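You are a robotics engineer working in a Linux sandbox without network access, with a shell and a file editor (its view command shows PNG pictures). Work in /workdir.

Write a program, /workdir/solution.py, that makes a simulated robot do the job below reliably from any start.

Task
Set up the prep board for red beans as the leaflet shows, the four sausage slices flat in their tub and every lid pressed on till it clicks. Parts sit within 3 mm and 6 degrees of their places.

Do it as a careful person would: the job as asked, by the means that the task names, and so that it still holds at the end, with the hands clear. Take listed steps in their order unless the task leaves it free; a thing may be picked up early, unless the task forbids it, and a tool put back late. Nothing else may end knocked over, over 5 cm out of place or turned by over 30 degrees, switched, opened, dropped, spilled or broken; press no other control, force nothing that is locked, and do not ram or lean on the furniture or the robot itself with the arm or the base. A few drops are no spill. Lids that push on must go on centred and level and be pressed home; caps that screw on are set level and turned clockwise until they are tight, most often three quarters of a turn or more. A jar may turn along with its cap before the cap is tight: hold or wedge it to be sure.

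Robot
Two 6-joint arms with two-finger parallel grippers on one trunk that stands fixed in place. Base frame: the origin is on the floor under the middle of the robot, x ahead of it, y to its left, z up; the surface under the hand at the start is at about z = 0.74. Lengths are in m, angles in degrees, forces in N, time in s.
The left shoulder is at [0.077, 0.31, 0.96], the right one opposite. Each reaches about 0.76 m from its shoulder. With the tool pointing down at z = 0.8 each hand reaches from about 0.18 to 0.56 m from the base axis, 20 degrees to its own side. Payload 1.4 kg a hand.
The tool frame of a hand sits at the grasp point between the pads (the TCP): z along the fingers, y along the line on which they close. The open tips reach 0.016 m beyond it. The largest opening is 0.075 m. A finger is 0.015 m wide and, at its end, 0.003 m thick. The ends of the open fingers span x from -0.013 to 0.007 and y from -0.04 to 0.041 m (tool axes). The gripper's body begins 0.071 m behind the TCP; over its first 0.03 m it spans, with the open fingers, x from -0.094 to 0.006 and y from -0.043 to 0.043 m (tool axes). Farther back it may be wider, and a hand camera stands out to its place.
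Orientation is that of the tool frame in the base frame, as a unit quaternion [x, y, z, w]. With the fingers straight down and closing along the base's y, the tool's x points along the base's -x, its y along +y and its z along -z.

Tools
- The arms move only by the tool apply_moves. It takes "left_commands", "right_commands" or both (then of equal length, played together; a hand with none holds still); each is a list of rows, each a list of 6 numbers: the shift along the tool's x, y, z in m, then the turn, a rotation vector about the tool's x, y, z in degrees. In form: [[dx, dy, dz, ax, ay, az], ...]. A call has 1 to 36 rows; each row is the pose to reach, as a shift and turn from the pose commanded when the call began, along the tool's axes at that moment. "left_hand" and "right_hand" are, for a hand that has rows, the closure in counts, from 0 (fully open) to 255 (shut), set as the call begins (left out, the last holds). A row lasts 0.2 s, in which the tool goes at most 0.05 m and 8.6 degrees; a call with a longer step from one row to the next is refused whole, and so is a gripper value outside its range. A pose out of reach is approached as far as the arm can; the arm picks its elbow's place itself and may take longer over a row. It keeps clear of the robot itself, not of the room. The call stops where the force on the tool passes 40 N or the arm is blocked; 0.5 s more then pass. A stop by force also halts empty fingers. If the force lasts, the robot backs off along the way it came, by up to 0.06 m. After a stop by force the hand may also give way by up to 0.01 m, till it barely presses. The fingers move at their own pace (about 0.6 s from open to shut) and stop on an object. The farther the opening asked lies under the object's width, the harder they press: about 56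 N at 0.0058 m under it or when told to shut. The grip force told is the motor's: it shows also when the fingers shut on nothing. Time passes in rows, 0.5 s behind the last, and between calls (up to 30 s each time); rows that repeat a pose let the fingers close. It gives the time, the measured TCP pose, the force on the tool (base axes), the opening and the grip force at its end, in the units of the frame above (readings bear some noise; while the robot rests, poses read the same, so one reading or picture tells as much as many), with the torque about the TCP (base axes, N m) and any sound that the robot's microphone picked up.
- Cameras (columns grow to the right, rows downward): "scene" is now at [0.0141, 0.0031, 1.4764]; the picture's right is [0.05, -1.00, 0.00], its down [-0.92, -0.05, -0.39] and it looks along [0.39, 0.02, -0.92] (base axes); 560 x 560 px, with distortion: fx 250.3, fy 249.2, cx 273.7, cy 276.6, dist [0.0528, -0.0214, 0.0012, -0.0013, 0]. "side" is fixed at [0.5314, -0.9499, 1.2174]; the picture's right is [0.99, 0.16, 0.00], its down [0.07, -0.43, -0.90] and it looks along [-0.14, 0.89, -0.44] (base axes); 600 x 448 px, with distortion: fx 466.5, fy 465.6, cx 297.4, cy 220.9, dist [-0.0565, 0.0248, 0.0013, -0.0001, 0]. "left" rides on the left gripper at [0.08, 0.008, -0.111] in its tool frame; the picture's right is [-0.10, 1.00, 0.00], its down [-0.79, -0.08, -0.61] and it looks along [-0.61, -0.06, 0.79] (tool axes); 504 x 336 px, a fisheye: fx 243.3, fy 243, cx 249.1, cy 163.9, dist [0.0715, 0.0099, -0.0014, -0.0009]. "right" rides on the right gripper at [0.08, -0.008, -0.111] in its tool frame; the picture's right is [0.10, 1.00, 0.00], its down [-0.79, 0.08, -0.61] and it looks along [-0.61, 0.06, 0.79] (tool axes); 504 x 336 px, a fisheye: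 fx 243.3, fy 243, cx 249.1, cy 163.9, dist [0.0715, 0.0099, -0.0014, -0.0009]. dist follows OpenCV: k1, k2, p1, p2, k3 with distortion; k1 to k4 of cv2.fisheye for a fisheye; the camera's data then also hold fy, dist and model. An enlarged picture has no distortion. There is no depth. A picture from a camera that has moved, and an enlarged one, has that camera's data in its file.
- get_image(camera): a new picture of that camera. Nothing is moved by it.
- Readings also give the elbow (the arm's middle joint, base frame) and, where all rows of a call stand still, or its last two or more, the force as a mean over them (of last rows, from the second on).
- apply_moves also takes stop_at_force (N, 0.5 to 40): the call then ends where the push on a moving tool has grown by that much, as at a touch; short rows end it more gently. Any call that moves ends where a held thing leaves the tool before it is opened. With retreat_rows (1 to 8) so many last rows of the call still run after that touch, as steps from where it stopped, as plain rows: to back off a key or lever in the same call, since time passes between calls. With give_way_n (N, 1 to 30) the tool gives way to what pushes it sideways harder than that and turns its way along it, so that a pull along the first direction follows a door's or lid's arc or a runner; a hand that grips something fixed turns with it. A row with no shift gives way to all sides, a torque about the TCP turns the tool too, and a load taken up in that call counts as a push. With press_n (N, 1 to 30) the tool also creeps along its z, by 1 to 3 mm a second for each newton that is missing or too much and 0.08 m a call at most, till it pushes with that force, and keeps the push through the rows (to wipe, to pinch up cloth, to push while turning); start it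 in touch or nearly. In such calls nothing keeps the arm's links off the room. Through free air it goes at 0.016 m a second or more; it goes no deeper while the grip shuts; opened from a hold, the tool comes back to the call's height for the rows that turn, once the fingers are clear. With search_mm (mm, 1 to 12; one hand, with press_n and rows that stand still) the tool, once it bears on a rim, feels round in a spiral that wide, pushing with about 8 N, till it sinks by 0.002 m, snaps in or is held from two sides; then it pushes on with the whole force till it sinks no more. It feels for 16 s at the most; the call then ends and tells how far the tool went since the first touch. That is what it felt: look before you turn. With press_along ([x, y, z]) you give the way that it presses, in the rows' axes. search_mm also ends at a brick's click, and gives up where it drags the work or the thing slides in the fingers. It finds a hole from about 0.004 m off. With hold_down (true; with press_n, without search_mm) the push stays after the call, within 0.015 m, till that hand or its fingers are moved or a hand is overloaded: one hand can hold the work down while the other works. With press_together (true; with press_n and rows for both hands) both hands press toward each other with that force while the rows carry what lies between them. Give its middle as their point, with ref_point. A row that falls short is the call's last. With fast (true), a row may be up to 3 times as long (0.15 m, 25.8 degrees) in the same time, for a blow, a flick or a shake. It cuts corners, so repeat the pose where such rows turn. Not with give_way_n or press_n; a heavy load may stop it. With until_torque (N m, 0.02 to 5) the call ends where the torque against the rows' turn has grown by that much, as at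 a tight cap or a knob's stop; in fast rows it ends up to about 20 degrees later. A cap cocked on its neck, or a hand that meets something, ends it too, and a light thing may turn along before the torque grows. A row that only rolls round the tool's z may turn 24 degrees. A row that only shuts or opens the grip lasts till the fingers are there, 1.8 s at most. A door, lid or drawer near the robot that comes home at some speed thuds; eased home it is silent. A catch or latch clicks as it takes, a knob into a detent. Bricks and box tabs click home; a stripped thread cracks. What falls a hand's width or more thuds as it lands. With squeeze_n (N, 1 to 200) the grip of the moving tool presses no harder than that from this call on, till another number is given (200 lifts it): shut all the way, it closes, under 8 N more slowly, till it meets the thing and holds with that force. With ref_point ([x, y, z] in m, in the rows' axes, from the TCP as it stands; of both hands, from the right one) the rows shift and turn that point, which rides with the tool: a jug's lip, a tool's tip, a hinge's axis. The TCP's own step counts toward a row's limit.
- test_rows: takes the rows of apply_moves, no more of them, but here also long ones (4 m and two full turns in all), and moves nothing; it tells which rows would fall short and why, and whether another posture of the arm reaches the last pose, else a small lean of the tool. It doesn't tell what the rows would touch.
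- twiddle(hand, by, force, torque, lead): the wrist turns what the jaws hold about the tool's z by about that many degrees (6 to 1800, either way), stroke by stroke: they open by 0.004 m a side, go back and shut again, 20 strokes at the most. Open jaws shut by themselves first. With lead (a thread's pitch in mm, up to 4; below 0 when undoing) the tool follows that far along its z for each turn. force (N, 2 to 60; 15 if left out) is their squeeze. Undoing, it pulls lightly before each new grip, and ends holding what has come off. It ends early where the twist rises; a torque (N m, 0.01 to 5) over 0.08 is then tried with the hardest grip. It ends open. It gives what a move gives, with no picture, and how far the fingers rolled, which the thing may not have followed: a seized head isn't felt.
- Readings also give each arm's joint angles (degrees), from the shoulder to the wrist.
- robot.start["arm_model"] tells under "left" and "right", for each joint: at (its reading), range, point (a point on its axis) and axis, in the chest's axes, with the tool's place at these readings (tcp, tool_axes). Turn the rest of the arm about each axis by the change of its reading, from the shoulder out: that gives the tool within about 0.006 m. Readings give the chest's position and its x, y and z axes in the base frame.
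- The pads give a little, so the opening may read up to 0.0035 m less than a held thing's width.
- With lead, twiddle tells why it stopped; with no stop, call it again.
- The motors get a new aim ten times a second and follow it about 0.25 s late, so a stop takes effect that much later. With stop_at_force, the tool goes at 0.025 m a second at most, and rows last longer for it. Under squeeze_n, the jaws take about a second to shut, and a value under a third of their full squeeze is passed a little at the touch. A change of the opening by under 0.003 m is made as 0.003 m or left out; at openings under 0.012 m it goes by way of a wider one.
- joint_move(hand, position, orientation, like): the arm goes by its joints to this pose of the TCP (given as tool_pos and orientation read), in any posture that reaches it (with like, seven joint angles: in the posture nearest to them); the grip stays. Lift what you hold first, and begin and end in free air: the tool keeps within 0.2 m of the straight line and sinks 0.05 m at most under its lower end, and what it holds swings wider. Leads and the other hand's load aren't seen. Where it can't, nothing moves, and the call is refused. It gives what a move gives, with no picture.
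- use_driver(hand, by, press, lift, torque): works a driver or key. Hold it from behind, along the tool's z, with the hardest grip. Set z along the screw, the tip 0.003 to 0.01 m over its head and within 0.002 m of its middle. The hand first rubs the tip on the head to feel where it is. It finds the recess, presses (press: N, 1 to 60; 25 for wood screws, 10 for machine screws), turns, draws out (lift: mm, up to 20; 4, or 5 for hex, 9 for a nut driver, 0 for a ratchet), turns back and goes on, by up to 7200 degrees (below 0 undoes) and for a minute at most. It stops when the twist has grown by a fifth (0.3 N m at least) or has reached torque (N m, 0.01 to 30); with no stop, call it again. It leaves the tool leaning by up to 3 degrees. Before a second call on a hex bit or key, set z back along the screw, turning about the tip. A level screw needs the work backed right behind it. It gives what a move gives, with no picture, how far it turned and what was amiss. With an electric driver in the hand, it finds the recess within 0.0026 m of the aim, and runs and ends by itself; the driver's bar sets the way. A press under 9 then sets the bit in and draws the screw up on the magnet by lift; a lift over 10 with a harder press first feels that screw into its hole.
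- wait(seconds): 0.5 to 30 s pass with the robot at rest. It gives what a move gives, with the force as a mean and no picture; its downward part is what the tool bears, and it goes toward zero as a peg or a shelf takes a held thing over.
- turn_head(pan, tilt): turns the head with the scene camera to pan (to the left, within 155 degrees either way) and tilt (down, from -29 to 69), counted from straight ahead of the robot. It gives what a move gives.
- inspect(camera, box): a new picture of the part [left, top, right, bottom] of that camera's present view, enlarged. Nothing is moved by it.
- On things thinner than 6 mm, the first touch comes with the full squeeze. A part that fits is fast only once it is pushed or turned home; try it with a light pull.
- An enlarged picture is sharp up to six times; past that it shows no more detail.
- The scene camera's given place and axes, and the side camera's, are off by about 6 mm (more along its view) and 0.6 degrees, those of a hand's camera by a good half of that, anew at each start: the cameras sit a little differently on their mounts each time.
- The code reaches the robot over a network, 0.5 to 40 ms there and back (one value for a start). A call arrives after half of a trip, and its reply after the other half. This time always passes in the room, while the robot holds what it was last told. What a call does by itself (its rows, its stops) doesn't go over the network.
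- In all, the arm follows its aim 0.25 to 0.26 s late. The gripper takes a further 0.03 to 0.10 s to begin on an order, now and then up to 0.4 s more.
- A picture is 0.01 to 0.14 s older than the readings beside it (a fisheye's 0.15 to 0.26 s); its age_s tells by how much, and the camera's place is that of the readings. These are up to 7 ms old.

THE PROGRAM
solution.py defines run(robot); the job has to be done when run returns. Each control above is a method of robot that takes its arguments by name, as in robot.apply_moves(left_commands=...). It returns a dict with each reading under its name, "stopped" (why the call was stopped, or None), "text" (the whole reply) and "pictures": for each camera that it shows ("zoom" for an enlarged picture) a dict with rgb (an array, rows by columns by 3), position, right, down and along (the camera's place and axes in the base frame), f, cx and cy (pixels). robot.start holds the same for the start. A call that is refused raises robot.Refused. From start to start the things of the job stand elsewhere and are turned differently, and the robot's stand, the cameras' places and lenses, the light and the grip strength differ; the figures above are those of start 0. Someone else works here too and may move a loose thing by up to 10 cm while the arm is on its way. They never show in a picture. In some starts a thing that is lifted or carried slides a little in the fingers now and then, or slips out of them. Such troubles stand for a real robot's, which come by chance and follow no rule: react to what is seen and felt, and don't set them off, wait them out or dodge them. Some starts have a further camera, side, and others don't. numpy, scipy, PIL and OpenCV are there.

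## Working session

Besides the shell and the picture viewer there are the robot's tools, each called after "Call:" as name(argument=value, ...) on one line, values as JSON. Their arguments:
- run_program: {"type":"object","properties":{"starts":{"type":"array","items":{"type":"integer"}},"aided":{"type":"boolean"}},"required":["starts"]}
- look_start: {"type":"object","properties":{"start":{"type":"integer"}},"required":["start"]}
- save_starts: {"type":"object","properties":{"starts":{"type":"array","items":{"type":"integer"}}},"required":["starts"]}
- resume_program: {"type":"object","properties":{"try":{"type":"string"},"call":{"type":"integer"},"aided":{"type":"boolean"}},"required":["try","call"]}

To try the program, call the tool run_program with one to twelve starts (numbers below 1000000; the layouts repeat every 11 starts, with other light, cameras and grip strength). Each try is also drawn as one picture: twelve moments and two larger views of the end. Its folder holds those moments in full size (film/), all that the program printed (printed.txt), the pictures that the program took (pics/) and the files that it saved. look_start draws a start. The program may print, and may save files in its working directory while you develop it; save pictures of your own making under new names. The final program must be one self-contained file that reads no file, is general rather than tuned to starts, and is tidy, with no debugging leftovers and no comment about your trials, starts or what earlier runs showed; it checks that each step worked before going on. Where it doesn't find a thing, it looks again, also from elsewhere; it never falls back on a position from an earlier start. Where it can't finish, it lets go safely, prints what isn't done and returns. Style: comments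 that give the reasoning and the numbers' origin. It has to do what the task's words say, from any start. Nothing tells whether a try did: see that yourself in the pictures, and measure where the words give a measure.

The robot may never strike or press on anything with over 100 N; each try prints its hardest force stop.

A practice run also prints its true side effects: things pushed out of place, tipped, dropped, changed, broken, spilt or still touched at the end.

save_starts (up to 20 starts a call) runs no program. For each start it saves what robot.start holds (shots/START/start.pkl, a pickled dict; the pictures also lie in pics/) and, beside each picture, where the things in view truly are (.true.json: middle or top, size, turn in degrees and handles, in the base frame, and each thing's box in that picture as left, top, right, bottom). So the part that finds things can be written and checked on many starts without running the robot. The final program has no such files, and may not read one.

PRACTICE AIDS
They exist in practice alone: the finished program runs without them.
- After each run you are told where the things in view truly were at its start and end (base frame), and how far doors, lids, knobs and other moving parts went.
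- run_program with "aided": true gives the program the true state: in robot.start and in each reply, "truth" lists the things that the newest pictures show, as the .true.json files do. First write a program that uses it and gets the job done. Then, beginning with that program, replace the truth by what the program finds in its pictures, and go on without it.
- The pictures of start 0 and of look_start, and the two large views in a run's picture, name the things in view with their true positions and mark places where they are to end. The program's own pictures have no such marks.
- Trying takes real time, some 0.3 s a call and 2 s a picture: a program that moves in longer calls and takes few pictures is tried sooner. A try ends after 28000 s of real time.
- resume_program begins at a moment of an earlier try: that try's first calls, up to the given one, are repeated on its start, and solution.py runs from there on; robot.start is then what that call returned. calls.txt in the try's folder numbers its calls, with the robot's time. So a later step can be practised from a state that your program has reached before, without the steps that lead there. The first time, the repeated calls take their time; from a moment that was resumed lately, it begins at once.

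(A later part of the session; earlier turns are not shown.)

```bash
cd /workdir; cat src/s1_geom.py src/s2_vision.py
```

```text
"""Sets up the prep board for red beans in the leaflet's order: the tubs into their
recesses, the sausage slices into the red tub, the lids on, then the jars.

The head camera maps the table by fitting the things' known outlines to its pictures.
The arms are some millimetres and degrees from where they are read, so each hand finds
its own pose by fitting the same outlines to its own camera's pictures, and looks again
just before it takes or leaves anything. One move is planned at a time, from the table as
it was last seen, so that a part that has been moved or dropped is simply taken up anew.

Lengths are in m, angles in rad, forces in N, and poses in the base frame unless stated.
"""

import collections
import contextlib
import copy
import functools
import itertools
import math

import cv2
import numpy as np
from scipy import ndimage
from scipy.spatial.transform import Rotation

# ---------------------------------------------------------------------------
# Geometry
# ---------------------------------------------------------------------------

DEG = math.pi / 180
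UP = np.array([0.0, 0.0, 1.0])
TABLE_Z = 0.74


def rot_x(a):
    c, s = math.cos(a), math.sin(a)
    return np.array([[1, 0, 0], [0, c, -s], [0, s, c]])


def rot_y(a):
    c, s = math.cos(a), math.sin(a)
    return np.array([[c, 0, s], [0, 1, 0], [-s, 0, c]])


def rot_z(a):
    c, s = math.cos(a), math.sin(a)
    return np.array([[c, -s, 0], [s, c, 0], [0, 0, 1]])


def rot(vector):
    return cv2.Rodrigues(np.asarray(vector, float))[0]


def rotvec(matrix):
    return Rotation.from_matrix(matrix).as_rotvec()


def norm(v):
    return np.linalg.norm(v, axis=-1)


def unit(v):
    return v / (norm(v)[..., None] + 1e-12)


def wrap(angle):
    return (angle + math.pi) % (2 * math.pi) - math.pi


def direction(v):
    """Where a vector points, seen from above."""
    return math.atan2(v[1], v[0])


def swing(a, b):
    """The shortest rotation that turns the unit vector a into b."""
    axis = np.cross(a, b)
    return rot(unit(axis) * math.atan2(norm(axis), a @ b))


class Pose:
    """A frame: its origin p and its axes, the columns of R."""

    def __init__(self, p=(0, 0, 0), R=None):
        self.p = np.array(p, float)
        self.R = np.eye(3) if R is None else np.array(R, float)

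    def __matmul__(self, other):
        return Pose(self.p + self.R @ other.p, self.R @ other.R)

    def inverse(self):
        return Pose(-self.R.T @ self.p, self.R.T)

    def world(self, points):
        return np.asarray(points) @ self.R.T + self.p

    def local(self, points):
        return (np.asarray(points) - self.p) @ self.R

    def shifted(self, shift):
        return Pose(self.p + shift, self.R)

    def nudged(self, step):
        """Shifted by step[:3] and turned about its origin by step[3:], in the outer axes."""
        return Pose(self.p + step[:3], rot(step[3:]) @ self.R)

    def step_to(self, other):
        return np.r_[other.p - self.p, rotvec(other.R @ self.R.T)]

    def toward(self, other, share):
        return self.nudged(self.step_to(other) * share)

    @property
    def lean(self):
        """The angle between its z axis and the vertical."""
        return math.acos(min(1.0, max(-1.0, self.R[2, 2])))


# ---------------------------------------------------------------------------
# Pictures
# ---------------------------------------------------------------------------

# A tone is a log colour on three axes: brightness, red against green, yellow
# against blue. Exposure and colour cast cancel in the difference of two tones.
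TONE_AXES = np.array([[0.3, 0.3, 0.3], [0.71, -0.71, 0], [0.41, 0.41, -0.82]], np.float32)
# Each surface's tone less the table's, on top and on an upright side, as measured in pictures.
TONES = {name: np.array(pair) for name, pair in {
    'table': ((0, 0, 0), (0, 0, 0)),
    'wood': ((0.13, 0.16, 0.44), (-0.6, 0.17, 0.45)),
    'recess': ((-0.1, 0.2, 0.49), (-0.55, 0.25, 0.6)),
    'red': ((-0.5, 0.95, 0.65), (-0.9, 0.9, 0.6)),
    'green': ((-0.55, -0.55, 0.33), (-1.0, -0.47, 0.25)),
    'yellow': ((-0.07, 0.12, 1.2), (-0.48, 0.17, 1.0)),
    'white': ((0.42, 0.04, 0.07), (0.05, 0.03, 0.07)),
    'orange': ((-0.36, 0.55, 1.12), (-0.66, 0.5, 0.85)),
    'black': ((-0.93, 0.02, 0.01), (-1.0, 0.07, 0.13)),
    'brown': ((-0.43, 0.28, 0.57), (-0.75, 0.18, 0.45)),
    'meat': ((0.17, 0.21, 0.19), (-0.85, 0.45, 0.4)),
}.items()}
DARKER = np.array([-0.6, 0, 0])  # inside a tub
FACING_UP = np.array([0.3, 0, 0])  # what a part's side gains, and its end loses, when it lies


def tone(rgb):
    return np.log(rgb + 12) @ TONE_AXES.T


class View:
    """One picture with its lens and the pose of its camera."""

    def __init__(self, picture, pose=None):
        self.rgb = np.ascontiguousarray(picture['rgb'])
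        self.size = np.array(self.rgb.shape[1::-1])
        self.focal = np.array([picture['f'], picture.get('fy', picture['f'])])
        self.centre = np.array([picture['cx'], picture['cy']])
        self.model = picture.get('model')
        self.dist = picture.get('dist')
        axes = np.array([picture['right'], picture['down'], picture['along']]).T
        self.stated = Pose(picture['position'], Rotation.from_matrix(axes).as_matrix())
        self.pose = pose or self.stated
        self.smooth = cv2.GaussianBlur(self.rgb.astype(np.float32), (0, 0), 0.7)
        self.tones = tone(self.smooth)
        self.usable = np.ones(self.rgb.shape[:2], np.float32)
        # What an edge counts for if its contrast is not the expected one.
        self.leniency = 0.0

    def project(self, points):
        c = self.pose.local(points)
        if self.model == 'fisheye':
            r = norm(c[..., :2]) + 1e-12
            t = np.arctan2(r, c[..., 2])
            bent = t * (1 + sum(k * t ** (2 * i + 2) for i, k in enumerate(self.dist)))
            xy = c[..., :2] * (np.where(t < 1.5, bent, 3.0) / r)[..., None]
        else:
            xy = c[..., :2] / np.maximum(c[..., 2:], 1e-3)
            if self.model == 'radial':
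                k1, k2, p1, p2, k3 = self.dist
                x, y = xy[..., 0], xy[..., 1]
                r2 = np.minimum(x * x + y * y, 2.5)
                gain = 1 + k1 * r2 + k2 * r2 ** 2 + k3 * r2 ** 3
                xy = np.stack([x * gain + 2 * p1 * x * y + p2 * (r2 + 2 * x * x),
                               y * gain + p1 * (r2 + 2 * y * y) + 2 * p2 * x * y], -1)
        return xy * self.focal + self.centre

    def sample(self, image, pixels):
        """Values of an image of this picture's size at pixels; zero outside of it."""
        flat = np.clip(pixels, -1e4, 1e4).reshape(-1, 2).astype(np.float32)
        count = len(flat)
        # cv2.remap takes its points as rows of limited length.
        grid = np.zeros((count // 1024 + 1, 1024, 2), np.float32)
        grid.reshape(-1, 2)[:count] = flat
        values = cv2.remap(image, grid, None, cv2.INTER_LINEAR, borderValue=0)
        return values.reshape(-1, *image.shape[2:])[:count].reshape(
            *pixels.shape[:-1], *image.shape[2:])

    def hide(self, points, margin):
        """Leaves the convex hull of these points, and margin pixels round it, unused."""
        pixels = np.clip(self.project(points), -3000, 3000).astype(np.int32)
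        hull = cv2.convexHull(pixels)
        cv2.fillConvexPoly(self.usable, hull, 0)
        cv2.polylines(self.usable, [hull], True, 0, max(1, int(2 * margin)))


# ---------------------------------------------------------------------------
# The things and their outlines
# ---------------------------------------------------------------------------

class Edges:
    """Points on outlines, each with its tangent, its outward normal and the
    tones on its inner and outer side (NaN: whatever lies behind)."""

    def __init__(self, points, tangents, normals, inner, outer=None):
        shape = np.shape(points)
        self.points = np.array(points, float)
        self.tangents = np.broadcast_to(tangents, shape).astype(float)
        self.normals = np.broadcast_to(normals, shape).astype(float)
        self.inner = np.broadcast_to(inner, shape).astype(float)
        self.outer = np.broadcast_to(np.nan if outer is None else outer, shape).astype(float)

    def fields(self):
        return self.points, self.tangents, self.normals, self.inner, self.outer

    def __getitem__(self, keep):
        return Edges(*(f[keep] for f in self.fields()))

    def placed(self, pose):
        return Edges(pose.world(self.points), self.tangents @ pose.R.T,
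                     self.normals @ pose.R.T, self.inner, self.outer)

    @staticmethod
    def join(parts):
        return Edges(*(np.concatenate(f) for f in zip(*(p.fields() for p in parts))))


def ring(count):
    """Unit radials and tangents round the z axis."""
    a = (np.arange(count) + 0.5) * 2 * math.pi / count
    radial = np.c_[np.cos(a), np.sin(a), np.zeros(count)]
    return radial, np.cross(UP, radial)


def line(a, b, count, trim=0.06):
    share = np.linspace(trim, 1 - trim, count)[:, None]
    return np.asarray(a) * (1 - share) + np.asarray(b) * share


def slab(origin, direction, low, high):
    """The stretch of origin + t * direction that lies between low and high."""
    direction = np.where(np.abs(direction) < 1e-12, 1e-12, direction)
    a, b = (low - origin) / direction, (high - origin) / direction
    return np.minimum(a, b), np.maximum(a, b)


# Radius, height and the radius of the rounded edges, measured in enlarged pictures.
SHAPES = {
    'tub': (0.0267, 0.060, 0.001), 'jar': (0.0178, 0.056, 0.001),
    'lid': (0.0301, 0.014, 0.0012), 'slice': (0.0188, 0.012, 0.0012),
    'plate': (0.075, 0.010, 0.0),
}
TUB_BORE, TUB_FLOOR = 0.0243, 0.004
PLATE_FLOOR = 0.004
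RAISED_Z = TABLE_Z + 0.0065  # between the plate's floor and a recess's
# How far a lid reaches down over its tub's rim, lying loose and pressed home.
LID_RESTING, LID_HOME = 0.0055, 0.008
# A jar's label covers 141 degrees of it, between 21 and 34.5 mm up; its cap begins at 42 mm.
LABEL_ARC, LABEL_RADIUS, CAP_FROM = 141, 0.0188, 0.042


class Part:
    """A round thing. Its pose is that of the middle of its underside."""

    def __init__(self, kind, colour, pose):
        self.kind, self.colour, self.pose = kind, colour, pose
        self.radius, self.height, self.rounding = SHAPES[kind]
        self.doubt = None
        self.mishaps = collections.Counter()  # by the hand's side and tilt
        self.label = np.zeros(360)  # for each degree round a jar: seen labelled (1) or bare (-1)
        self.label_looks = []  # the headings with which the label has been looked for where it stands
        self.unsure = False  # whether a hand has yet to make out how it lies
        self.mirages = []  # where the head has seen it and a hand has not

    def __str__(self):
        return 'sausage slice' if self.kind == 'slice' else f'{self.colour} {self.kind}'

    @property
    def top_tone(self):
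        return TONES[self.colour][0] - FACING_UP * math.sin(self.pose.lean)

    @property
    def side_tone(self):
        return TONES[self.colour][1] + FACING_UP * math.sin(self.pose.lean)

    @property
    def top(self):
        return self.pose.world([0, 0, self.height])

    @property
    def middle(self):
        return self.pose.world([0, 0, self.height / 2])

    @property
    def rise(self):
        """How far its middle is over its lowest point."""
        return self.radius * math.sin(self.pose.lean) + self.height / 2 * abs(math.cos(self.pose.lean))

    @property
    def spot(self):
        """The point under its middle on whatever it rests on."""
        return self.middle - UP * self.rise

    @property
    def fallen(self):
        return self.pose.lean > 16 * DEG

    @property
    def astray(self):
        """Whether it is anything but upright on the table or the plate."""
        return self.fallen or self.spot[2] > RAISED_Z

    def posed(self, spot, axes):
        """Its pose when it rests on a spot with these axes."""
        return Pose(spot - Part(self.kind, self.colour, Pose(R=axes)).spot, axes)

    def resting(self, spot, axes):
        """Its pose when it stands or lies on a spot, with about these axes."""
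        axis = axes[:, 2]
        level = unit(axis * ((0, 0, 1) if abs(axis[2]) > 0.7 else (1, 1, 0)))
        return self.posed(spot, swing(axis, level) @ axes)

    def flipped(self):
        """Its pose with the ends swapped."""
        return Pose(self.top, self.pose.R @ rot_x(math.pi))

    def label_middles(self):
        """Where the middle of a jar's label may point, in its own axes, for all that has been seen."""
        score = ndimage.uniform_filter1d(self.label, LABEL_ARC, mode='wrap') * LABEL_ARC
        return ring(360)[0][score > score.max() - 1.5]

    def doubt_label(self, trust):
        """It has been moved, so that what was seen of its label counts for less."""
        self.label *= trust
        self.label_looks = []

    @property
    def label_known(self):
        middles = self.label_middles()
        return (middles @ middles.T).min() > math.cos(8 * DEG)

    def hull(self, grow=0.0):
        radial = ring(20)[0] * (self.radius + grow)
        return self.pose.world(np.r_[radial - grow * UP, radial + (self.height + grow) * UP])

    def crossing(self, starts, directions, grow=0.0):
        """Where the lines starts + t * directions enter and leave it."""
        o, d = self.pose.local(starts), directions @ self.pose.R
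        a = (d[:, :2] ** 2).sum(1) + 1e-12
        b = (o[:, :2] * d[:, :2]).sum(1)
        disc = b * b - a * ((o[:, :2] ** 2).sum(1) - (self.radius + grow) ** 2)
        root = np.sqrt(np.maximum(disc, 0))
        low, high = slab(o[:, 2], d[:, 2], -grow, self.height + grow)
        enter, leave = np.maximum((-b - root) / a, low), np.minimum((-b + root) / a, high)
        return enter, np.where(disc > 0, leave, enter - 1)

    def edges(self, eye):
        e = self.pose.local(eye)
        radial, tangent = ring(48)
        if self.kind == 'plate':
            return Edges(radial * self.radius + UP * self.height, tangent, radial, self.top_tone).placed(self.pose)
        facing = radial @ e > self.radius
        reach, parts = norm(e[:2]), []
        for z, outward in ((self.height, 1), (0.0, -1)):
            # A rounded edge is a torus: its outline lies beside its core,
            # square to the line of sight.
            core = radial * (self.radius - self.rounding) + UP * (z - outward * self.rounding)
            normal = unit(np.cross(tangent, e - core))
            normal *= np.sign(((radial + outward * UP) * normal).sum(1))[:, None]
            end_seen = outward * (e[2] - z) > 0
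            top_seen = end_seen and outward > 0
            rim = Edges(core + normal * self.rounding, tangent, normal, self.top_tone if top_seen else self.side_tone)
            parts.append(rim[facing != end_seen])
            if top_seen and self.kind == 'jar' and e[2] - z < 0.3 * reach:
                # At a grazing angle the cap shines grey, so that its near edge is the clearer one.
                parts.append(rim[facing])
        if reach > self.radius * 1.05:
            for sign in (1, -1):
                side = rot_z(direction(e) + sign * math.acos(self.radius / reach))[:, 0]
                foot = side * self.radius
                parts.append(Edges(line(foot, foot + UP * self.height, int(self.height / 0.004), 0.15),
                                   UP, side, self.side_tone))
        if e[2] > self.height + 0.01:
            if self.kind == 'tub':
                parts.append(Edges(radial * TUB_BORE + UP * self.height, tangent, radial,
                                   self.top_tone + DARKER, self.top_tone)[radial @ unit(e * (1, 1, 0)) > -0.5])
            if self.kind == 'slice':
                parts.append(Edges(radial * (self.radius - self.rounding) + UP * self.height,
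                                   tangent, radial, self.top_tone, self.side_tone)[facing])
        return Edges.join(parts).placed(self.pose)


class Board:
    """The prep board. Its pose is that of the middle of its top face; x runs
    along its rows as the leaflet reads, y from the jars' row to the tubs'.
    The measures come from a rectified picture of it."""

    kind = 'board'
    HALF = np.array([0.165, 0.082])
    THICKNESS = 0.022
    DEPTH = 0.014
    CHAMFER = 0.0015
    COLUMNS = (-0.12, -0.04, 0.04, 0.12)
    # Each row: its y, its recesses' radius, the y of its colour dots, the leaflet's colours.
    ROWS = {'tub': (0.042, 0.0278, -0.002, ('yellow', 'green', 'white', 'red')),
            'jar': (-0.036, 0.0188, -0.069, ('orange', 'black', 'yellow', 'brown'))}
    DOT_OFFSET, DOT_RADIUS = -0.0295, 0.006

    def __init__(self, pose):
        self.pose = pose
        self.top_tone, self.side_tone = TONES['wood']
        # All else is mapped from it, the arms included.
        self.doubt = on_table(0.0005, 0.1 * DEG)

    def __str__(self):
        return 'prep board'

    @property
    def front(self):
        """The direction from which the leaflet shows it."""
        return direction(-self.pose.R[:, 1])

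    def seat(self, part):
        """The middle of the floor of the part's recess."""
        y, _, _, colours = self.ROWS[part.kind]
        return self.pose.world([self.COLUMNS[colours.index(part.colour)], y, -self.DEPTH])

    def crossing(self, starts, directions, grow=0.0):
        low, high = slab(self.pose.local(starts), directions @ self.pose.R,
                         np.r_[-self.HALF, -self.THICKNESS] - grow, np.r_[self.HALF, 0] + grow)
        return low.max(1), high.min(1)

    def edges(self, eye):
        e = self.pose.local(eye)
        parts = []
        corners = [np.r_[self.HALF * s, 0] for s in ((1, 1), (-1, 1), (-1, -1), (1, -1))]
        for a, b in zip(corners, corners[1:] + corners[:1]):
            along = unit(b - a)
            out = np.cross(along, UP)
            points = line(a, b, int(norm(b - a) / 0.006), 0.02)
            side_shown = (e - a) @ out / e[2]
            if side_shown < -0.03:
                parts.append(Edges(points, along, out, self.top_tone))
            elif side_shown > 0.15:
                parts.append(Edges(points, along, out, self.top_tone, self.side_tone))
                parts.append(Edges(points[::2] - UP * self.THICKNESS, along, out, self.side_tone))
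        radial, tangent = ring(32)
        dot_radial, dot_tangent = ring(10)
        for y, radius, dot_y, colours in self.ROWS.values():
            for x, colour in zip(self.COLUMNS, colours):
                centre = np.array([x, y, 0])
                bore = centre + radial * radius - UP * self.CHAMFER
                slope = ((e - bore) * radial).sum(1) / e[2]
                parts.append(Edges(bore, tangent, radial, TONES['recess'][1],
                                   self.top_tone)[slope < -0.15])
                # On the near side the chamfer's lower edge is the outline up to
                # a view of 45 degrees, then its upper edge.
                near = np.where(slope[:, None] > 1, bore + (radial + UP) * self.CHAMFER, bore)
                parts.append(Edges(near, tangent, radial, TONES['recess'][0],
                                   self.top_tone)[slope > 0.15])
                dot = np.array([x + self.DOT_OFFSET, dot_y, 0]) + dot_radial * self.DOT_RADIUS
                parts.append(Edges(dot, dot_tangent, dot_radial, TONES[colour][0], self.top_tone))
        return Edges.join(parts).placed(self.pose)


def visible_edges(thing, others, eye):
    """The thing's outline without what the others hide, and with what lies behind it."""
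    edges = thing.edges(eye)
    to_eye = unit(eye - edges.points)
    keep = np.ones(len(to_eye), bool)
    behind = np.zeros((len(keep), 3))
    nearest = np.full(len(keep), -np.inf)
    for other in others:
        if other is thing:
            continue
        # A thing that stands on another is not hidden by it, hence the shrunk board.
        enter, leave = other.crossing(edges.points, to_eye, -0.001 if other.kind == 'board' else 0.001)
        hit = leave > enter
        hides = hit & (leave > 0.003)
        if other.kind == 'tub':
            exits = other.pose.local(edges.points + leave[:, None] * to_eye)
            in_mouth = (norm(exits[:, :2]) < TUB_BORE - 0.0005) & (exits[:, 2] > other.height / 2)
            if thing.kind == 'slice':
                hides &= (enter > 0) | ~in_mouth
        keep &= ~hides
        backdrop = hit & (leave > nearest)
        behind[backdrop] = other.top_tone
        if other.kind == 'tub':
            behind[backdrop & in_mouth] += 2 * DARKER
        nearest[backdrop] = leave[backdrop]
    edges.outer = np.where(np.isnan(edges.outer), behind, edges.outer)
    return edges[keep]


# ---------------------------------------------------------------------------
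# Fitting outlines to a picture
# ---------------------------------------------------------------------------

class Trace:
    """The outlines of some things as a view should show them."""

    def __init__(self, view, things, others):
        self.view = view
        parts = [visible_edges(t, others, view.pose.p) for t in things]
        edges = Edges.join(parts)
        owner = np.concatenate([np.full(len(p.points), i) for i, p in enumerate(parts)])
        pixels = view.project(edges.points)
        shown = ((pixels > -15) & (pixels < view.size + 15)).all(1)
        edges, self.owner, self.pixels = edges[shown], owner[shown], pixels[shown]
        self.points = edges.points
        moved = np.stack([view.project(self.points + 1e-4 * axis) for axis in np.eye(3)], -1)
        jacobian = (moved - self.pixels[..., None]) / 1e-4
        along = unit(np.einsum('nij,nj->ni', jacobian, edges.tangents))
        across = along[:, ::-1] * [1, -1]
        outward = np.einsum('ni,nij,nj->n', across, jacobian, edges.normals)
        self.across = across * np.where(outward < 0, -1, 1)[:, None]
        # How far an edge moves across itself in the picture as its point moves in space.
        self.gain = np.einsum('ni,nij->nj', self.across, jacobian)
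        # Shadows change the brightness only, so where the hue differs, it counts for little.
        contrast = edges.inner - edges.outer
        self.weights = np.ones_like(contrast)
        self.weights[:, 0] = np.interp(norm(contrast[:, 1:]), (0.2, 0.5), (1.0, 0.3))
        contrast = contrast * self.weights
        # Where both sides are much alike, shading decides which is the brighter.
        self.either_way = norm(contrast) < 0.2
        self.direction = np.where(self.either_way[:, None], (1.0, 0, 0), unit(contrast))
        self.contrast = np.clip(norm(contrast), 0.25, 0.6)

    def best_shift(self, reach):
        """The shift of all outlines, within reach pixels, that lays them best on the picture."""
        view = self.view
        step = max(1.0, reach / 12)
        tones = cv2.GaussianBlur(view.tones, (0, 0), 0.7 * step)
        grid = np.arange(-12, 13) * reach / 12
        shifts = np.stack(np.meshgrid(grid, grid), -1).reshape(-1, 2)
        pick = slice(None, None, len(self.pixels) // 400 + 1)
        at = self.pixels[pick] + shifts[:, None]
        gap = self.across[pick] * (1.2 * step + 1)
        change = (view.sample(tones, at - gap) - view.sample(tones, at + gap)) * self.weights[pick]
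        usable = view.sample(view.usable, at - gap) * view.sample(view.usable, at + gap) > 0.99
        response = (change * self.direction[pick]).sum(-1)
        stray = norm(change - response[..., None] * self.direction[pick])
        response = np.where(self.either_way[pick], 0.7 * np.abs(response), response)
        score = np.clip((response - 0.5 * stray) / self.contrast[pick], 0, 1)
        total = np.where(usable, score, 0.15).sum(1) * (1 - 0.1 * (norm(shifts) / reach) ** 2)
        return shifts[np.argmax(total)]

    def measure(self, reach):
        """For each point: how far out the picture's edge lies (pixels), how
        clear that edge is (0 to 1), and whether the point is in view at all."""
        view = self.view
        pitch, half = 0.5, 3
        count = int(reach / pitch) + 2 * half
        offsets = np.arange(-count, count + 1) * pitch
        at = self.pixels[:, None] + offsets[:, None] * self.across[:, None]
        usable = view.sample(view.usable, at) > 0.99
        usable = usable[:, :-2 * half] & usable[:, 2 * half:]
        tones, colours = view.sample(view.tones, at), view.sample(view.smooth, at)
        change = (tones[:, :-2 * half] - tones[:, 2 * half:]) * self.weights[:, None]
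        offsets = offsets[half:-half]
        response = np.einsum('nkc,nc->nk', change, self.direction)
        stray = norm(change - response[..., None] * self.direction[:, None])
        response = np.where(self.either_way[:, None], np.abs(response), response)
        response = np.maximum(response - 0.3 * stray, view.leniency * norm(change)) * usable / self.contrast[:, None]
        liking = np.sqrt(response) * np.exp(-0.5 * (offsets / (1.2 * reach)) ** 2)
        peak = (response[:, 1:-1] >= response[:, :-2]) & (response[:, 1:-1] >= response[:, 2:])
        liking[:, 1:-1] *= peak
        best = np.argmax(liking[:, half:-half], 1) + half
        rows = np.arange(len(best))
        # The edge is found in log colour, but placed in plain colour, where blur doesn't shift it.
        window = best[:, None] + np.arange(-half, half + 1)
        slope = (colours[:, :-2 * half] - colours[:, 2 * half:])[rows[:, None], window]
        strength = np.einsum('nkc,nc->nk', slope, unit(slope[:, half]))
        strength = np.maximum(strength - 0.65 * strength.max(1, keepdims=True), 0) + 1e-9
        found = (strength * offsets[window]).sum(1) / strength.sum(1)
        clear = np.clip((response[rows, best] - 0.1) / 0.35, 0, 1) * (liking[rows, best] > 0)
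        clear *= usable[rows[:, None], window].all(1)
        return found, clear, usable[:, len(offsets) // 2]


def spread(shift, turn):
    """A pose's covariance from its standard deviations along and about the base axes."""
    sigmas = np.r_[np.broadcast_to(shift, 3), np.broadcast_to(turn, 3)]
    return np.diag(np.maximum(sigmas, 1e-6) ** 2)


def on_table(shift, yaw=0.0):
    return spread((shift, shift, 0), (0, 0, yaw))


FIXED = spread(0, 0)


class Fit:
    """Moves the view's camera and the things till their outlines lie on the picture.

    doubts gives the covariance of each thing's pose, camera_doubt that of the
    camera's. They start up to reach (an angle) from where they belong. Afterwards
    support tells for each thing the share of its outline in view that lies on an
    edge, and seen the share of it that is in view."""

    def __init__(self, view, doubts, others, camera_doubt=FIXED, reach=1.5 * DEG):
        self.view, self.things, self.others = view, list(doubts), others
        self.movers = [view] + self.things
        self.priors = [m.pose for m in self.movers]
        self.stiffness = [np.linalg.inv(d) for d in [camera_doubt] + list(doubts.values())]
        pixels = reach * view.focal[0]
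        if pixels > 7:
            trace = self.trace()
            if len(trace.pixels):
                found = trace.across @ trace.best_shift(pixels)
                self.solve(trace, found, np.ones(len(found)), 20.0)
        for window in (max(6.0, 0.4 * pixels), max(4.0, 0.2 * pixels), 3.0, 2.0, 2.0):
            trace = self.trace()
            found, clear, in_view = trace.measure(window)
            left = self.solve(trace, found, clear, 0.3 * window)
        count = len(self.things)
        on_edge = np.bincount(trace.owner, (clear > 0.2) & (np.abs(left) < 1.2), count)
        shown = np.bincount(trace.owner, in_view, count)
        self.support = dict(zip(self.things, on_edge / np.maximum(shown, 8)))
        self.seen = {thing: points / len(thing.edges(view.pose.p).points) for thing, points in zip(self.things, shown)}
        self.points_on_edge = int(on_edge.sum())
        self.overall = on_edge.sum() / max(shown.sum(), 1)

    def trace(self):
        return Trace(self.view, self.things, self.others)

    def solve(self, trace, found, clear, tolerance):
        """One robust Gauss-Newton step; returns what is left of each edge's offset."""
        size = 6 * len(self.movers)
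        jacobian = np.zeros((len(found), size))
        stiffness, pull = np.zeros((size, size)), np.zeros(size)
        for i, mover in enumerate(self.movers):
            rows, sign = (slice(None), -1) if i == 0 else (trace.owner == i - 1, 1)
            block = slice(6 * i, 6 * i + 6)
            gain = sign * trace.gain[rows]
            jacobian[rows, block] = np.c_[gain, np.cross(trace.points[rows] - mover.pose.p, gain)]
            stiffness[block, block] = self.stiffness[i]
            pull[block] = self.stiffness[i] @ mover.pose.step_to(self.priors[i])
        left = found
        for scale in (2.0, 1.4, 1.0, 1.0):
            # Neighbouring points err together, so each counts as if a whole pixel uncertain.
            weighted = jacobian.T * (clear / (1 + (left / (scale * tolerance)) ** 2))
            information = weighted @ jacobian + stiffness
            step = np.linalg.solve(information, weighted @ found + pull)
            left = found - jacobian @ step
        for i, mover in enumerate(self.movers):
            mover.pose = mover.pose.nudged(step[6 * i:6 * i + 6])
        covariance = np.linalg.inv(information)
        self.doubt = {m: covariance[6 * i:6 * i + 6, 6 * i:6 * i + 6]
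                      for i, m in enumerate(self.movers)}
        return left
```

```bash
cd /workdir; cat src/s3_arm.py; sed -n 215,446p src/s4_find.py
```

```text
# ---------------------------------------------------------------------------
# The arms' build
# ---------------------------------------------------------------------------

SIDES = {'left': 1, 'right': -1}
# Link lengths from robot.start['arm_model'], turned back to the upright pose.
SHOULDER_OFFSET, UPPER_ARM, FOREARM, WRIST = 0.02, 0.264, np.array([-0.06, 0, 0.245]), 0.074
TOOL = np.array([0.044, 0, 0.1663])
# The joints' ranges less their readings' errors, in angles in which both arms are alike.
# The elbow is straight at 14 degrees; short of 26 it would be hard to steer.
JOINT_LOW = np.array([-142, -82, 26, -80, -79, -108]) * DEG
JOINT_HIGH = np.array([142, 112, 168, 84, 79, 108]) * DEG
# Places to work at are planned within these; on the way and in pressing, there is this much more.
JOINT_SPARE = 3 * DEG
JOINT_AXES = (2, 1, 1, 1, 0, 2)
# N m per rad: a joint's torque over what its reading yields while the tool presses on something.
JOINT_STIFFNESS = np.array([400, 400, 350, 22, 18, 10])
FULL_OPENING = 0.075
TIP = 0.016  # the fingertips reach that far beyond the TCP


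def arm_base(side):
    return np.array([0.06, 0.3 * SIDES[side], 0.96])


def arm_frames(side, q):
    """The frames of the six links, each at its joint, and the tool's."""
    steps = (((SHOULDER_OFFSET, 0, 0), rot_y), ((0, 0, UPPER_ARM), rot_y), (FOREARM, rot_y),
             ((0, 0, WRIST), rot_x), ((0, 0, 0), rot_z))
    frames = [Pose(arm_base(side), rot_z(q[0]))]
    for (offset, turn), angle in zip(steps, q[1:]):
        frames.append(frames[-1] @ Pose(offset, turn(angle)))
    return frames + [frames[-1] @ Pose(TOOL)]


def solve_arm(side, tool):
    """The joint angles (elbow up) that give this tool pose; if it is too far, the elbow is straight."""
    wrist = tool.p - tool.R @ TOOL - arm_base(side)
    heading = math.atan2(wrist[1], wrist[0])
    m = rot_z(-heading) @ tool.R
    pitch = math.atan2(m[0, 2], m[2, 2]) % (2 * math.pi)
    out = math.hypot(wrist[0], wrist[1]) - SHOULDER_OFFSET - WRIST * math.sin(pitch)
    up = wrist[2] - WRIST * math.cos(pitch)
    forearm = math.hypot(FOREARM[0], FOREARM[2])
    cosine = (out * out + up * up - UPPER_ARM ** 2 - forearm ** 2) / (2 * UPPER_ARM * forearm)
    cosine = max(-1.0, min(1.0, cosine))
    bend = math.acos(cosine)
    shoulder = math.atan2(out, up) - math.atan2(forearm * math.sin(bend), UPPER_ARM + forearm * cosine)
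    elbow = bend + math.atan2(-FOREARM[0], FOREARM[2])
    return np.array([heading, shoulder, elbow, pitch - shoulder - elbow,
                     -math.asin(max(-1.0, min(1.0, m[1, 2]))), math.atan2(m[1, 0], m[1, 1])])


def tool_axes(heading, tilt):
    """Fingers down and closing level, then tipped by tilt toward heading, away from the camera."""
    return rot_z(heading) @ rot_y(math.pi - tilt)


@functools.cache
def camera_mount(side):
    """The hand camera's nominal pose in the tool frame."""
    s = SIDES[side]
    axes = np.array([[-0.0974 * s, 0.9952, 0], [-0.7871, -0.077 * s, -0.612],
                     [-0.6091, -0.0596 * s, 0.7908]]).T
    return Pose((0.0803, 0.008 * s, -0.111), Rotation.from_matrix(axes).as_matrix())


# A finger as two convex pieces, by corners (x, thickness, z) in the tool frame.
FINGER_PIECES = (
    ((0.007, 0.003, TIP), (-0.008, 0.003, TIP), (-0.05, 0.012, -0.024),
     (-0.05, 0.021, -0.07), (0.007, 0.021, -0.07), (0.007, 0.021, -0.055)),
    ((-0.05, 0.012, -0.024), (-0.097, 0.021, -0.04), (-0.097, 0.021, -0.056), (-0.05, 0.021, -0.07)),
)


def hide_gripper(view, tool, opening, margin):
    """Masks the hand in its own camera's picture."""
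    pieces = [[(x, y, z) for x in (0.009, -0.095) for y in (-0.045, 0.045) for z in (-0.062, -0.09)]]
    for sign in (1, -1):
        for piece in FINGER_PIECES:
            pieces.append([(x, sign * (opening / 2 + dy), z)
                           for x, thickness, z in piece for dy in (0, thickness)])
    for piece in pieces:
        view.hide(tool.world(piece), margin * view.focal[0])


class Fingers:
    """The fingers' outline as their own camera sees it, measured in its pictures:
    the inner face's far edge (x, z) and the front face's outer edge (thickness, z)."""

    kind = 'fingers'
    INNER = ((0.007, 0.0161), (-0.0042, 0.0161), (-0.015, 0.0043), (-0.025, -0.0106))
    OUTER = ((0.0025, 0.016), (0.00715, -0.0105), (0.0128, -0.024))
    TONE = (-1.1, 0, 0)

    def __init__(self, opening):
        self.pose, self.opening = Pose(), opening

    def edges(self, eye):
        parts = []
        for sign in (1, -1):
            inner = [np.array([x, sign * self.opening / 2, z]) for x, z in self.INNER]
            outer = [np.array([0.007, sign * (self.opening / 2 + t), z]) for t, z in self.OUTER]
            for corners, outward in ((inner, (-0.3, 0, 1)), (outer, (0, sign, 0))):
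                for a, b in zip(corners, corners[1:]):
                    parts.append(Edges(line(a, b, 10, 0.12), unit(b - a), outward, self.TONE))
        return Edges.join(parts).placed(self.pose)


def weight_torques(frames):
    """About what torque (N m) the arm's weight puts on its second to fifth joint."""
    masses = ((1.2, (frames[1].p + frames[2].p) / 2), (1.0, (frames[2].p + frames[3].p) / 2),
              (0.45, frames[4].p), (1.0, frames[5].world([0.003, 0, 0.055])))
    torques = []
    for joint, axis in ((1, 1), (2, 1), (3, 1), (4, 0)):
        lever = sum(mass * (centre - frames[joint].p) for mass, centre in masses[joint - 1:])
        torques.append(9.81 * (lever[0] * frames[joint].R[1, axis] - lever[1] * frames[joint].R[0, axis]))
    return np.array(torques)


class Calibration:
    """Where an arm's hand truly is when it is read at some pose.

    A Kalman filter learns it from the hand camera's views of the things. Its state:
    six joint offsets, four joints' flex under weight (rad per N m), the shift and
    tilt of the arm's base, and a rest that holds only near the last view."""

    OFFSET, FLEX, BASE, REST = slice(0, 6), slice(6, 10), slice(10, 15), slice(15, 21)
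    # Offsets of 2.5 degrees a joint add up to the 2 to 6 degrees by which the hand is said to be off.
    SIGMAS = np.r_[[2.5 * DEG] * 6, 0.001, 0.002, 0.01, 0.01, [0.008] * 3, [0.5 * DEG] * 2,
                   [0.0015] * 3, [0.3 * DEG] * 3]

    def __init__(self, side):
        self.side = side
        self.state = np.zeros(len(self.SIGMAS))
        self.doubt = np.diag(self.SIGMAS ** 2)
        self.last_view = Pose()
        self.caution = 0.0  # how much more than foreseen the elbow's and the wrist's ranges fall short

    def nearness(self, tool):
        step = self.last_view.step_to(tool)
        return math.exp(-(norm(step[:3]) / 0.25) ** 2 - (norm(step[3:]) / (60 * DEG)) ** 2)

    def joint_errors(self, q, state):
        return state[self.OFFSET] + np.r_[0, state[self.FLEX] * weight_torques(arm_frames(self.side, q)), 0]

    def base_error(self, state):
        base = Pose(arm_base(self.side))
        return base.nudged(np.r_[state[self.BASE], 0]) @ base.inverse()

    def true_pose(self, reading, state=None):
        state = self.state if state is None else state
        q = solve_arm(self.side, reading)
        tool = self.base_error(state) @ arm_frames(self.side, q + self.joint_errors(q, state))[-1]
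        return tool.nudged(state[self.REST] * self.nearness(tool))

    def joints_for(self, tool):
        """The joint readings at which the hand truly is at this pose."""
        bare = tool.nudged(-self.state[self.REST] * self.nearness(tool))
        q = solve_arm(self.side, self.base_error(self.state).inverse() @ bare)
        return q - self.joint_errors(q, self.state)

    def ranges(self, spare=0.0):
        """The lowest and the highest readings that the joints can be driven to.

        If the hand truly is pitched farther in than it is read, the elbow stalls in
        stretching and the wrist in bending up to two degrees sooner for each degree."""
        sooner = 2 * max(0.0, self.state[1:4].sum()) + self.caution
        return JOINT_LOW - spare + (0, 0, sooner, 0, 0, 0), JOINT_HIGH + spare - (0, 0, 0, sooner, 0, 0)

    def reaching(self, tool, spare=0.0):
        """The joint readings for a true pose, or None if it is out of reach."""
        q, (low, high) = self.joints_for(tool), self.ranges(spare)
        return q if (q > low).all() and (q < high).all() else None

    def confine(self, q):
        """Joint readings brought into range; for the elbow, the hand is drawn in without turning."""
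        low, high = self.ranges(JOINT_SPARE)
        return np.clip(q + max(0.0, low[2] - q[2]) * np.array([0, -0.5, 1, -0.5, 0, 0]), low, high)

    def within_reach(self, tool):
        """A true pose, or where the hand comes to instead if that is out of reach."""
        if self.reaching(tool, JOINT_SPARE) is not None:
            return tool
        return self.true_pose(arm_frames(self.side, self.confine(self.joints_for(tool)))[-1])

    def expect(self, reading, mount):
        """The camera's pose and its covariance for a new view."""
        tool = self.true_pose(reading)
        # Some of the rest is renewed at every view, since repeated views err alike.
        keep = np.ones(len(self.state))
        keep[self.REST] = min(self.nearness(tool), 0.85)
        self.state[self.REST] *= self.nearness(tool)
        self.doubt = self.doubt * np.outer(keep, keep) + np.diag((1 - keep ** 2) * self.SIGMAS ** 2)
        self.last_view = tool
        self.expected = self.true_pose(reading) @ mount
        self.jacobian = np.array([self.expected.step_to(self.true_pose(reading, self.state + step) @ mount)
                                  for step in 1e-5 * np.eye(len(self.state))]).T / 1e-5
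        return self.expected, self.jacobian @ self.doubt @ self.jacobian.T

    def learn(self, reading, mount, camera, camera_doubt):
        """Takes over the pose and covariance that a fit has made of the expected ones."""
        before = self.jacobian @ self.doubt @ self.jacobian.T
        gain = self.doubt @ self.jacobian.T @ np.linalg.inv(before)
        for _ in range(3):
            self.state += gain @ (self.true_pose(reading) @ mount).step_to(camera)
            self.last_view = self.true_pose(reading)
        self.doubt = self.doubt + gain @ (camera_doubt - before) @ gain.T


    points = part.pose.world(radial * LABEL_RADIUS + np.multiply.outer(heights, UP)[:, None])
    pixels, eye = view.project(points), part.pose.local(view.pose.p) - UP * np.mean(heights)
    facing = (unit(eye * (1, 1, 0) - radial * part.radius) * radial).sum(1)
    # Two pixels to the millimetre are as good as any more.
    weight = np.clip((facing - 0.3) / 0.5, 0, 1) * min(1.0, view.focal[0] / norm(eye) / 2000)
    shown = (view.sample(view.usable, pixels) > 0.99) & (norm(eye[:2]) > 0.35 * norm(eye))
    starts = points.reshape(-1, 3)
    for other in others:
        if other is not part:
            enter, leave = other.crossing(starts, unit(view.pose.p - starts), 0.001)
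            shown &= (leave < np.maximum(enter, 0.003)).reshape(shown.shape)
    return view.sample(view.smooth, pixels), weight * shown.all(0)


def read_label(view, jar, others):
    """Notes where the view shows the jar's label. It has far more blue in it than any jar above and below."""
    colours, weight = scan_side(view, jar, others, (0.017, 0.0385, 0.023, 0.0255, 0.03, 0.0325))
    blue = colours[..., 2] + 12
    ratio = blue[2:].max(0) / blue[:2].min(0)
    labelled = ratio > np.maximum(1.5, (1 + ndimage.maximum_filter1d(ratio, 15, mode='wrap')) / 2)
    for sign, stretches in ((1, labelled), (-1, ~labelled)):
        # Stretches of under 9 degrees are letters or glints.
        long = ndimage.grey_opening(stretches & (weight > 0), 9, mode='wrap')
        jar.label += long * weight * (sign - jar.label)


def cap_evidence(view, jar, others):
    """By how much more the hue steps where the jar's cap should begin than as far from its other end."""
    heights = CAP_FROM + np.array([0.0045, -0.004])
    colours, weight = scan_side(view, jar, others, np.r_[heights, jar.height - heights])
    hues = np.einsum('hnc,n->hc', tone(colours)[..., 1:], weight) / (weight.sum() + 1e-9)
    return norm(hues[0] - hues[1]) - norm(hues[2] - hues[3])


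def rim_contrast(view, part):
    """How much the brightness varies just inside the rim of the end that faces the camera."""
    z = part.height * (part.pose.local(view.pose.p)[2] > part.height / 2)
    rings = np.multiply.outer(part.radius - np.arange(0.0018, 0.0065, 0.0005), ring(48)[0])
    brightness = view.sample(view.tones, view.project(part.pose.world(rings + z * UP)))[..., 0]
    return np.percentile(np.ptp(brightness, axis=0), 65)


def is_reversed(view, part, others):
    """Whether the view shows the part's ends the other way round than its pose has them."""
    top_shows = part.pose.local(view.pose.p)[2] > part.height / 2
    if part.kind == 'jar':
        return cap_evidence(view, part, others) < 0
    if part.kind == 'slice':
        return not top_shows and part.pose.lean > 75 * DEG
    # A tub is open at its top and a lid underneath. An open end's contrast is over 0.5, a plain one's under 0.2.
    return (rim_contrast(view, part) > 0.33) != (top_shows == (part.kind == 'tub'))


def clash(a, b, eye):
    """Whether two candidates can't both be there: they overlap, or one would hide the other."""
    low, high = sorted((a, b), key=lambda part: part.spot[2])
    apart = norm((a.middle - b.middle)[:2])
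    if apart < low.radius + 0.01 and high.spot[2] > low.spot[2] + 2 * low.rise - 0.007:
        return False  # The one lies on the other.
    if apart < sum(min(part.radius, part.height / 2) if part.fallen else part.radius for part in (a, b)) - 0.008:
        return True
    for front, back in ((a, b), (b, a)):
        crown = back.middle + UP * back.rise
        enter, leave = front.crossing(crown[None], unit(eye - crown)[None], -0.008 * (front.kind == 'slice'))
        if leave[0] > max(enter[0], 0):
            return True
    return False


class Scene:
    """What is known of the table: the things, each with its pose and the covariance of that."""

    def __init__(self):
        tubs, jars = Board.ROWS['tub'][3], Board.ROWS['jar'][3]
        self.tubs = [Part('tub', colour, None) for colour in tubs]
        self.lids = [Part('lid', colour, None) for colour in tubs]
        self.jars = [Part('jar', colour, None) for colour in jars]
        self.slices = [Part('slice', 'meat', None) for _ in range(4)]
        self.plate = Part('plate', 'white', None)
        self.board, self.leaflet, self.wall = None, None, 0.45
        self.placed, self.clicked = [], []

    @property
    def all_parts(self):
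        return [self.plate] + self.tubs + self.jars + self.lids + self.slices

    @property
    def parts(self):
        return [part for part in self.all_parts if part.pose is not None]

    @property
    def loose(self):
        """The job's parts that still lie about."""
        return [part for part in self.parts if part not in self.placed and part is not self.plate]

    @property
    def things(self):
        return [thing for thing in (self.board, self.leaflet) if thing] + self.parts

    def host(self, part):
        """The tub that a part belongs in or on, if any."""
        if part.kind == 'lid':
            return self.tubs[self.lids.index(part)]
        return self.tubs[-1] if part.kind == 'slice' else None

    def goal(self, part):
        """Where the part's foot is when the fingers let go of it for good."""
        host = self.host(part)
        if not host:
            return self.board.seat(part)
        mouth = host.top if host in self.placed else self.board.seat(host) + UP * host.height
        return mouth - LID_RESTING * UP * (part.kind == 'lid')

    def label_turn(self, jar, axes):
        """By what angle a jar with these axes has to be turned for its label to face the board's front."""
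        return wrap(self.board.front - direction(axes @ jar.label_middles().mean(0)))

    def is_done(self, part):
        return part in (self.clicked if part.kind == 'lid' else self.placed)

    def anchor(self):
        """Whatever is in its place rides with the board, within the play that it has there."""
        stack = TUB_FLOOR
        for part in self.placed:
            host = self.host(part)
            foot, play = self.board.seat(host or part), 0.0005
            if part.kind == 'lid':
                foot[2] += host.height - (LID_HOME if part in self.clicked else LID_RESTING)
            elif part.kind == 'slice':
                foot[2] += stack
                stack, play = stack + part.height, 0.003
            part.pose, part.doubt = part.resting(foot, part.pose.R), on_table(play)

    def forget(self, part):
        """The part's place is no longer known."""
        part.pose = None
        part.doubt_label(0)
        for record in (self.placed, self.clicked):
            if part in record:
                record.remove(part)

    def review(self, view):
        """The parts that a view from the head doesn't show where they were."""
        def shift_of(thing, doubt):
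            before = thing.pose
            fit = Fit(view, {thing: doubt}, self.things, reach=0.8 * DEG)
            shift, thing.pose = norm(thing.pose.p - before.p), before
            return 0.0 if fit.seen[thing] < 0.25 else shift if fit.support[thing] > 0.35 else math.inf

        if self.leaflet:
            self.leaflet.hide_in(view)
        if shift_of(self.board, on_table(0.006, DEG)) > 0.008:
            self.board = find_board(view, table_tone(view)) or self.board
        self.anchor()
        # Of a closed tub only its lid shows well, and of what it holds too little.
        covered = [part if part.kind == 'slice' else self.host(part) for part in self.placed]
        return [part for part in self.parts if part not in covered and shift_of(part, on_table(0.006)) > 0.01]

    def ground(self, spots):
        """Of spots on the table those short of the leaflet and the wall, raised onto whatever is there."""
        free = spots[:, 1] < self.wall
        if self.leaflet:
            local = self.leaflet.pose.local(spots)
            free &= (local[:, 0] < 0) | (np.abs(local[:, 1]) > Leaflet.HALF_WIDTH)
        spots, board = spots[free], self.board
        spots[(np.abs(board.pose.local(spots)[:, :2]) < Board.HALF).all(1), 2] = board.pose.p[2]
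        floors = [(board.seat(part), 0.008) for part in self.tubs + self.jars]
        floors += [(part.top, part.radius) for part in self.placed if part.kind != 'slice']
        if self.plate.pose is not None:
            floors.append((self.plate.pose.p + PLATE_FLOOR * UP, self.plate.radius - 0.01))
        for middle, radius in floors:
            spots[norm((spots - middle)[:, :2]) < radius, 2] = middle[2]
        return spots

    def search(self, view, tidy=False, least=CLEAR_FIND):
        """Looks for the parts whose place isn't known. While all is tidy, they stand upright on the table."""
        table = table_tone(view)
        if self.leaflet:
            self.leaflet.hide_in(view)
        missing = [part for part in self.all_parts if part.pose is None]
        for colour in dict.fromkeys(part.colour for part in missing):
            wanted = [part for part in missing if part.colour == colour]
            spots = self.ground(table_grid(0.003, TABLE_Z).reshape(-1, 3))
            options = {}
            for like in {part.kind: part for part in wanted}.values():
                if tidy or like is self.plate:
                    places, ways = spots[spots[:, 2] < RAISED_Z], [UPRIGHT]
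                else:
                    places, ways = spots, [UPRIGHT, LYING, LEANING]
                found = find_parts(view, table, like, places, self.things, ways, 6 if like.kind == 'slice' else 3)
                options[like.kind] = [(quality, part) for quality, part in found if quality > least
                                      and not any(clash(part, other, view.pose.p) for other in self.parts)]
            # Things of one colour pass for each other, so they are chosen together.
            best, chosen = 0.0, ()
            for choice in itertools.product(*(options[part.kind] + [(0.0, None)] for part in wanted)):
                total = sum(quality for quality, _ in choice)
                there = [part for _, part in choice if part]
                if total > best and not any(clash(a, b, view.pose.p) for a, b in itertools.combinations(there, 2)):
                    best, chosen = total, choice
            for part, (quality, found) in zip(wanted, chosen):
                if found:
                    part.pose = found.pose
                    part.unsure |= found.astray or quality < CLEAR_FIND
                    # The head camera's errors bend the map, the more the farther from the board.
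                    part.doubt = on_table(0.002 + 0.008 * norm(found.pose.p - self.board.pose.p))

    def make_out(self, view, part, near):
        """Finds from a close view how a part lies near some point; returns whether it is there."""
        others = [thing for thing in self.things if thing is not part]
        spots = self.ground(table_grid(0.002, TABLE_Z, *(near[:2, None] + (-0.045, 0.045))).reshape(-1, 3))
        around = self.ground(table_grid(0.01, TABLE_Z).reshape(-1, 3))
        table = table_tone(view, around[around[:, 2] == TABLE_Z])
        found = [(quality, other) for quality, other in
                 find_parts(view, table, part, spots, others, [UPRIGHT, LYING, LEANING], 3)
                 if not any(clash(other, known, view.pose.p) for known in self.parts if known is not part)]
        if not found or found[0][0] < 0.3:
            return False
        # It may lean a little, or lie higher than thought.
        tries = []
        for doubt, handicap in ((on_table(0.003, 4 * DEG), 0.0), (spread(0.004, 8 * DEG), 0.1)):
            part.pose, part.doubt = found[0][1].pose, doubt
            for _ in range(2):
                support = Fit(view, {part: doubt}, others, reach=0).support[part]
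            tries.append((support - handicap, part.pose, doubt / 2))
        support, part.pose, part.doubt = max(tries, key=lambda option: option[0])
        # Its distance is what the view tells worst. Anything it could lie on is at least 12 mm high.
        sight, lift = part.middle - view.pose.p, part.spot[2] - found[0][1].spot[2]
        if lift < 0.007:
            part.pose = part.pose.shifted(-sight * lift / sight[2])
        if is_reversed(view, part, others):
            part.pose = part.flipped()
        return support > 0.45
```

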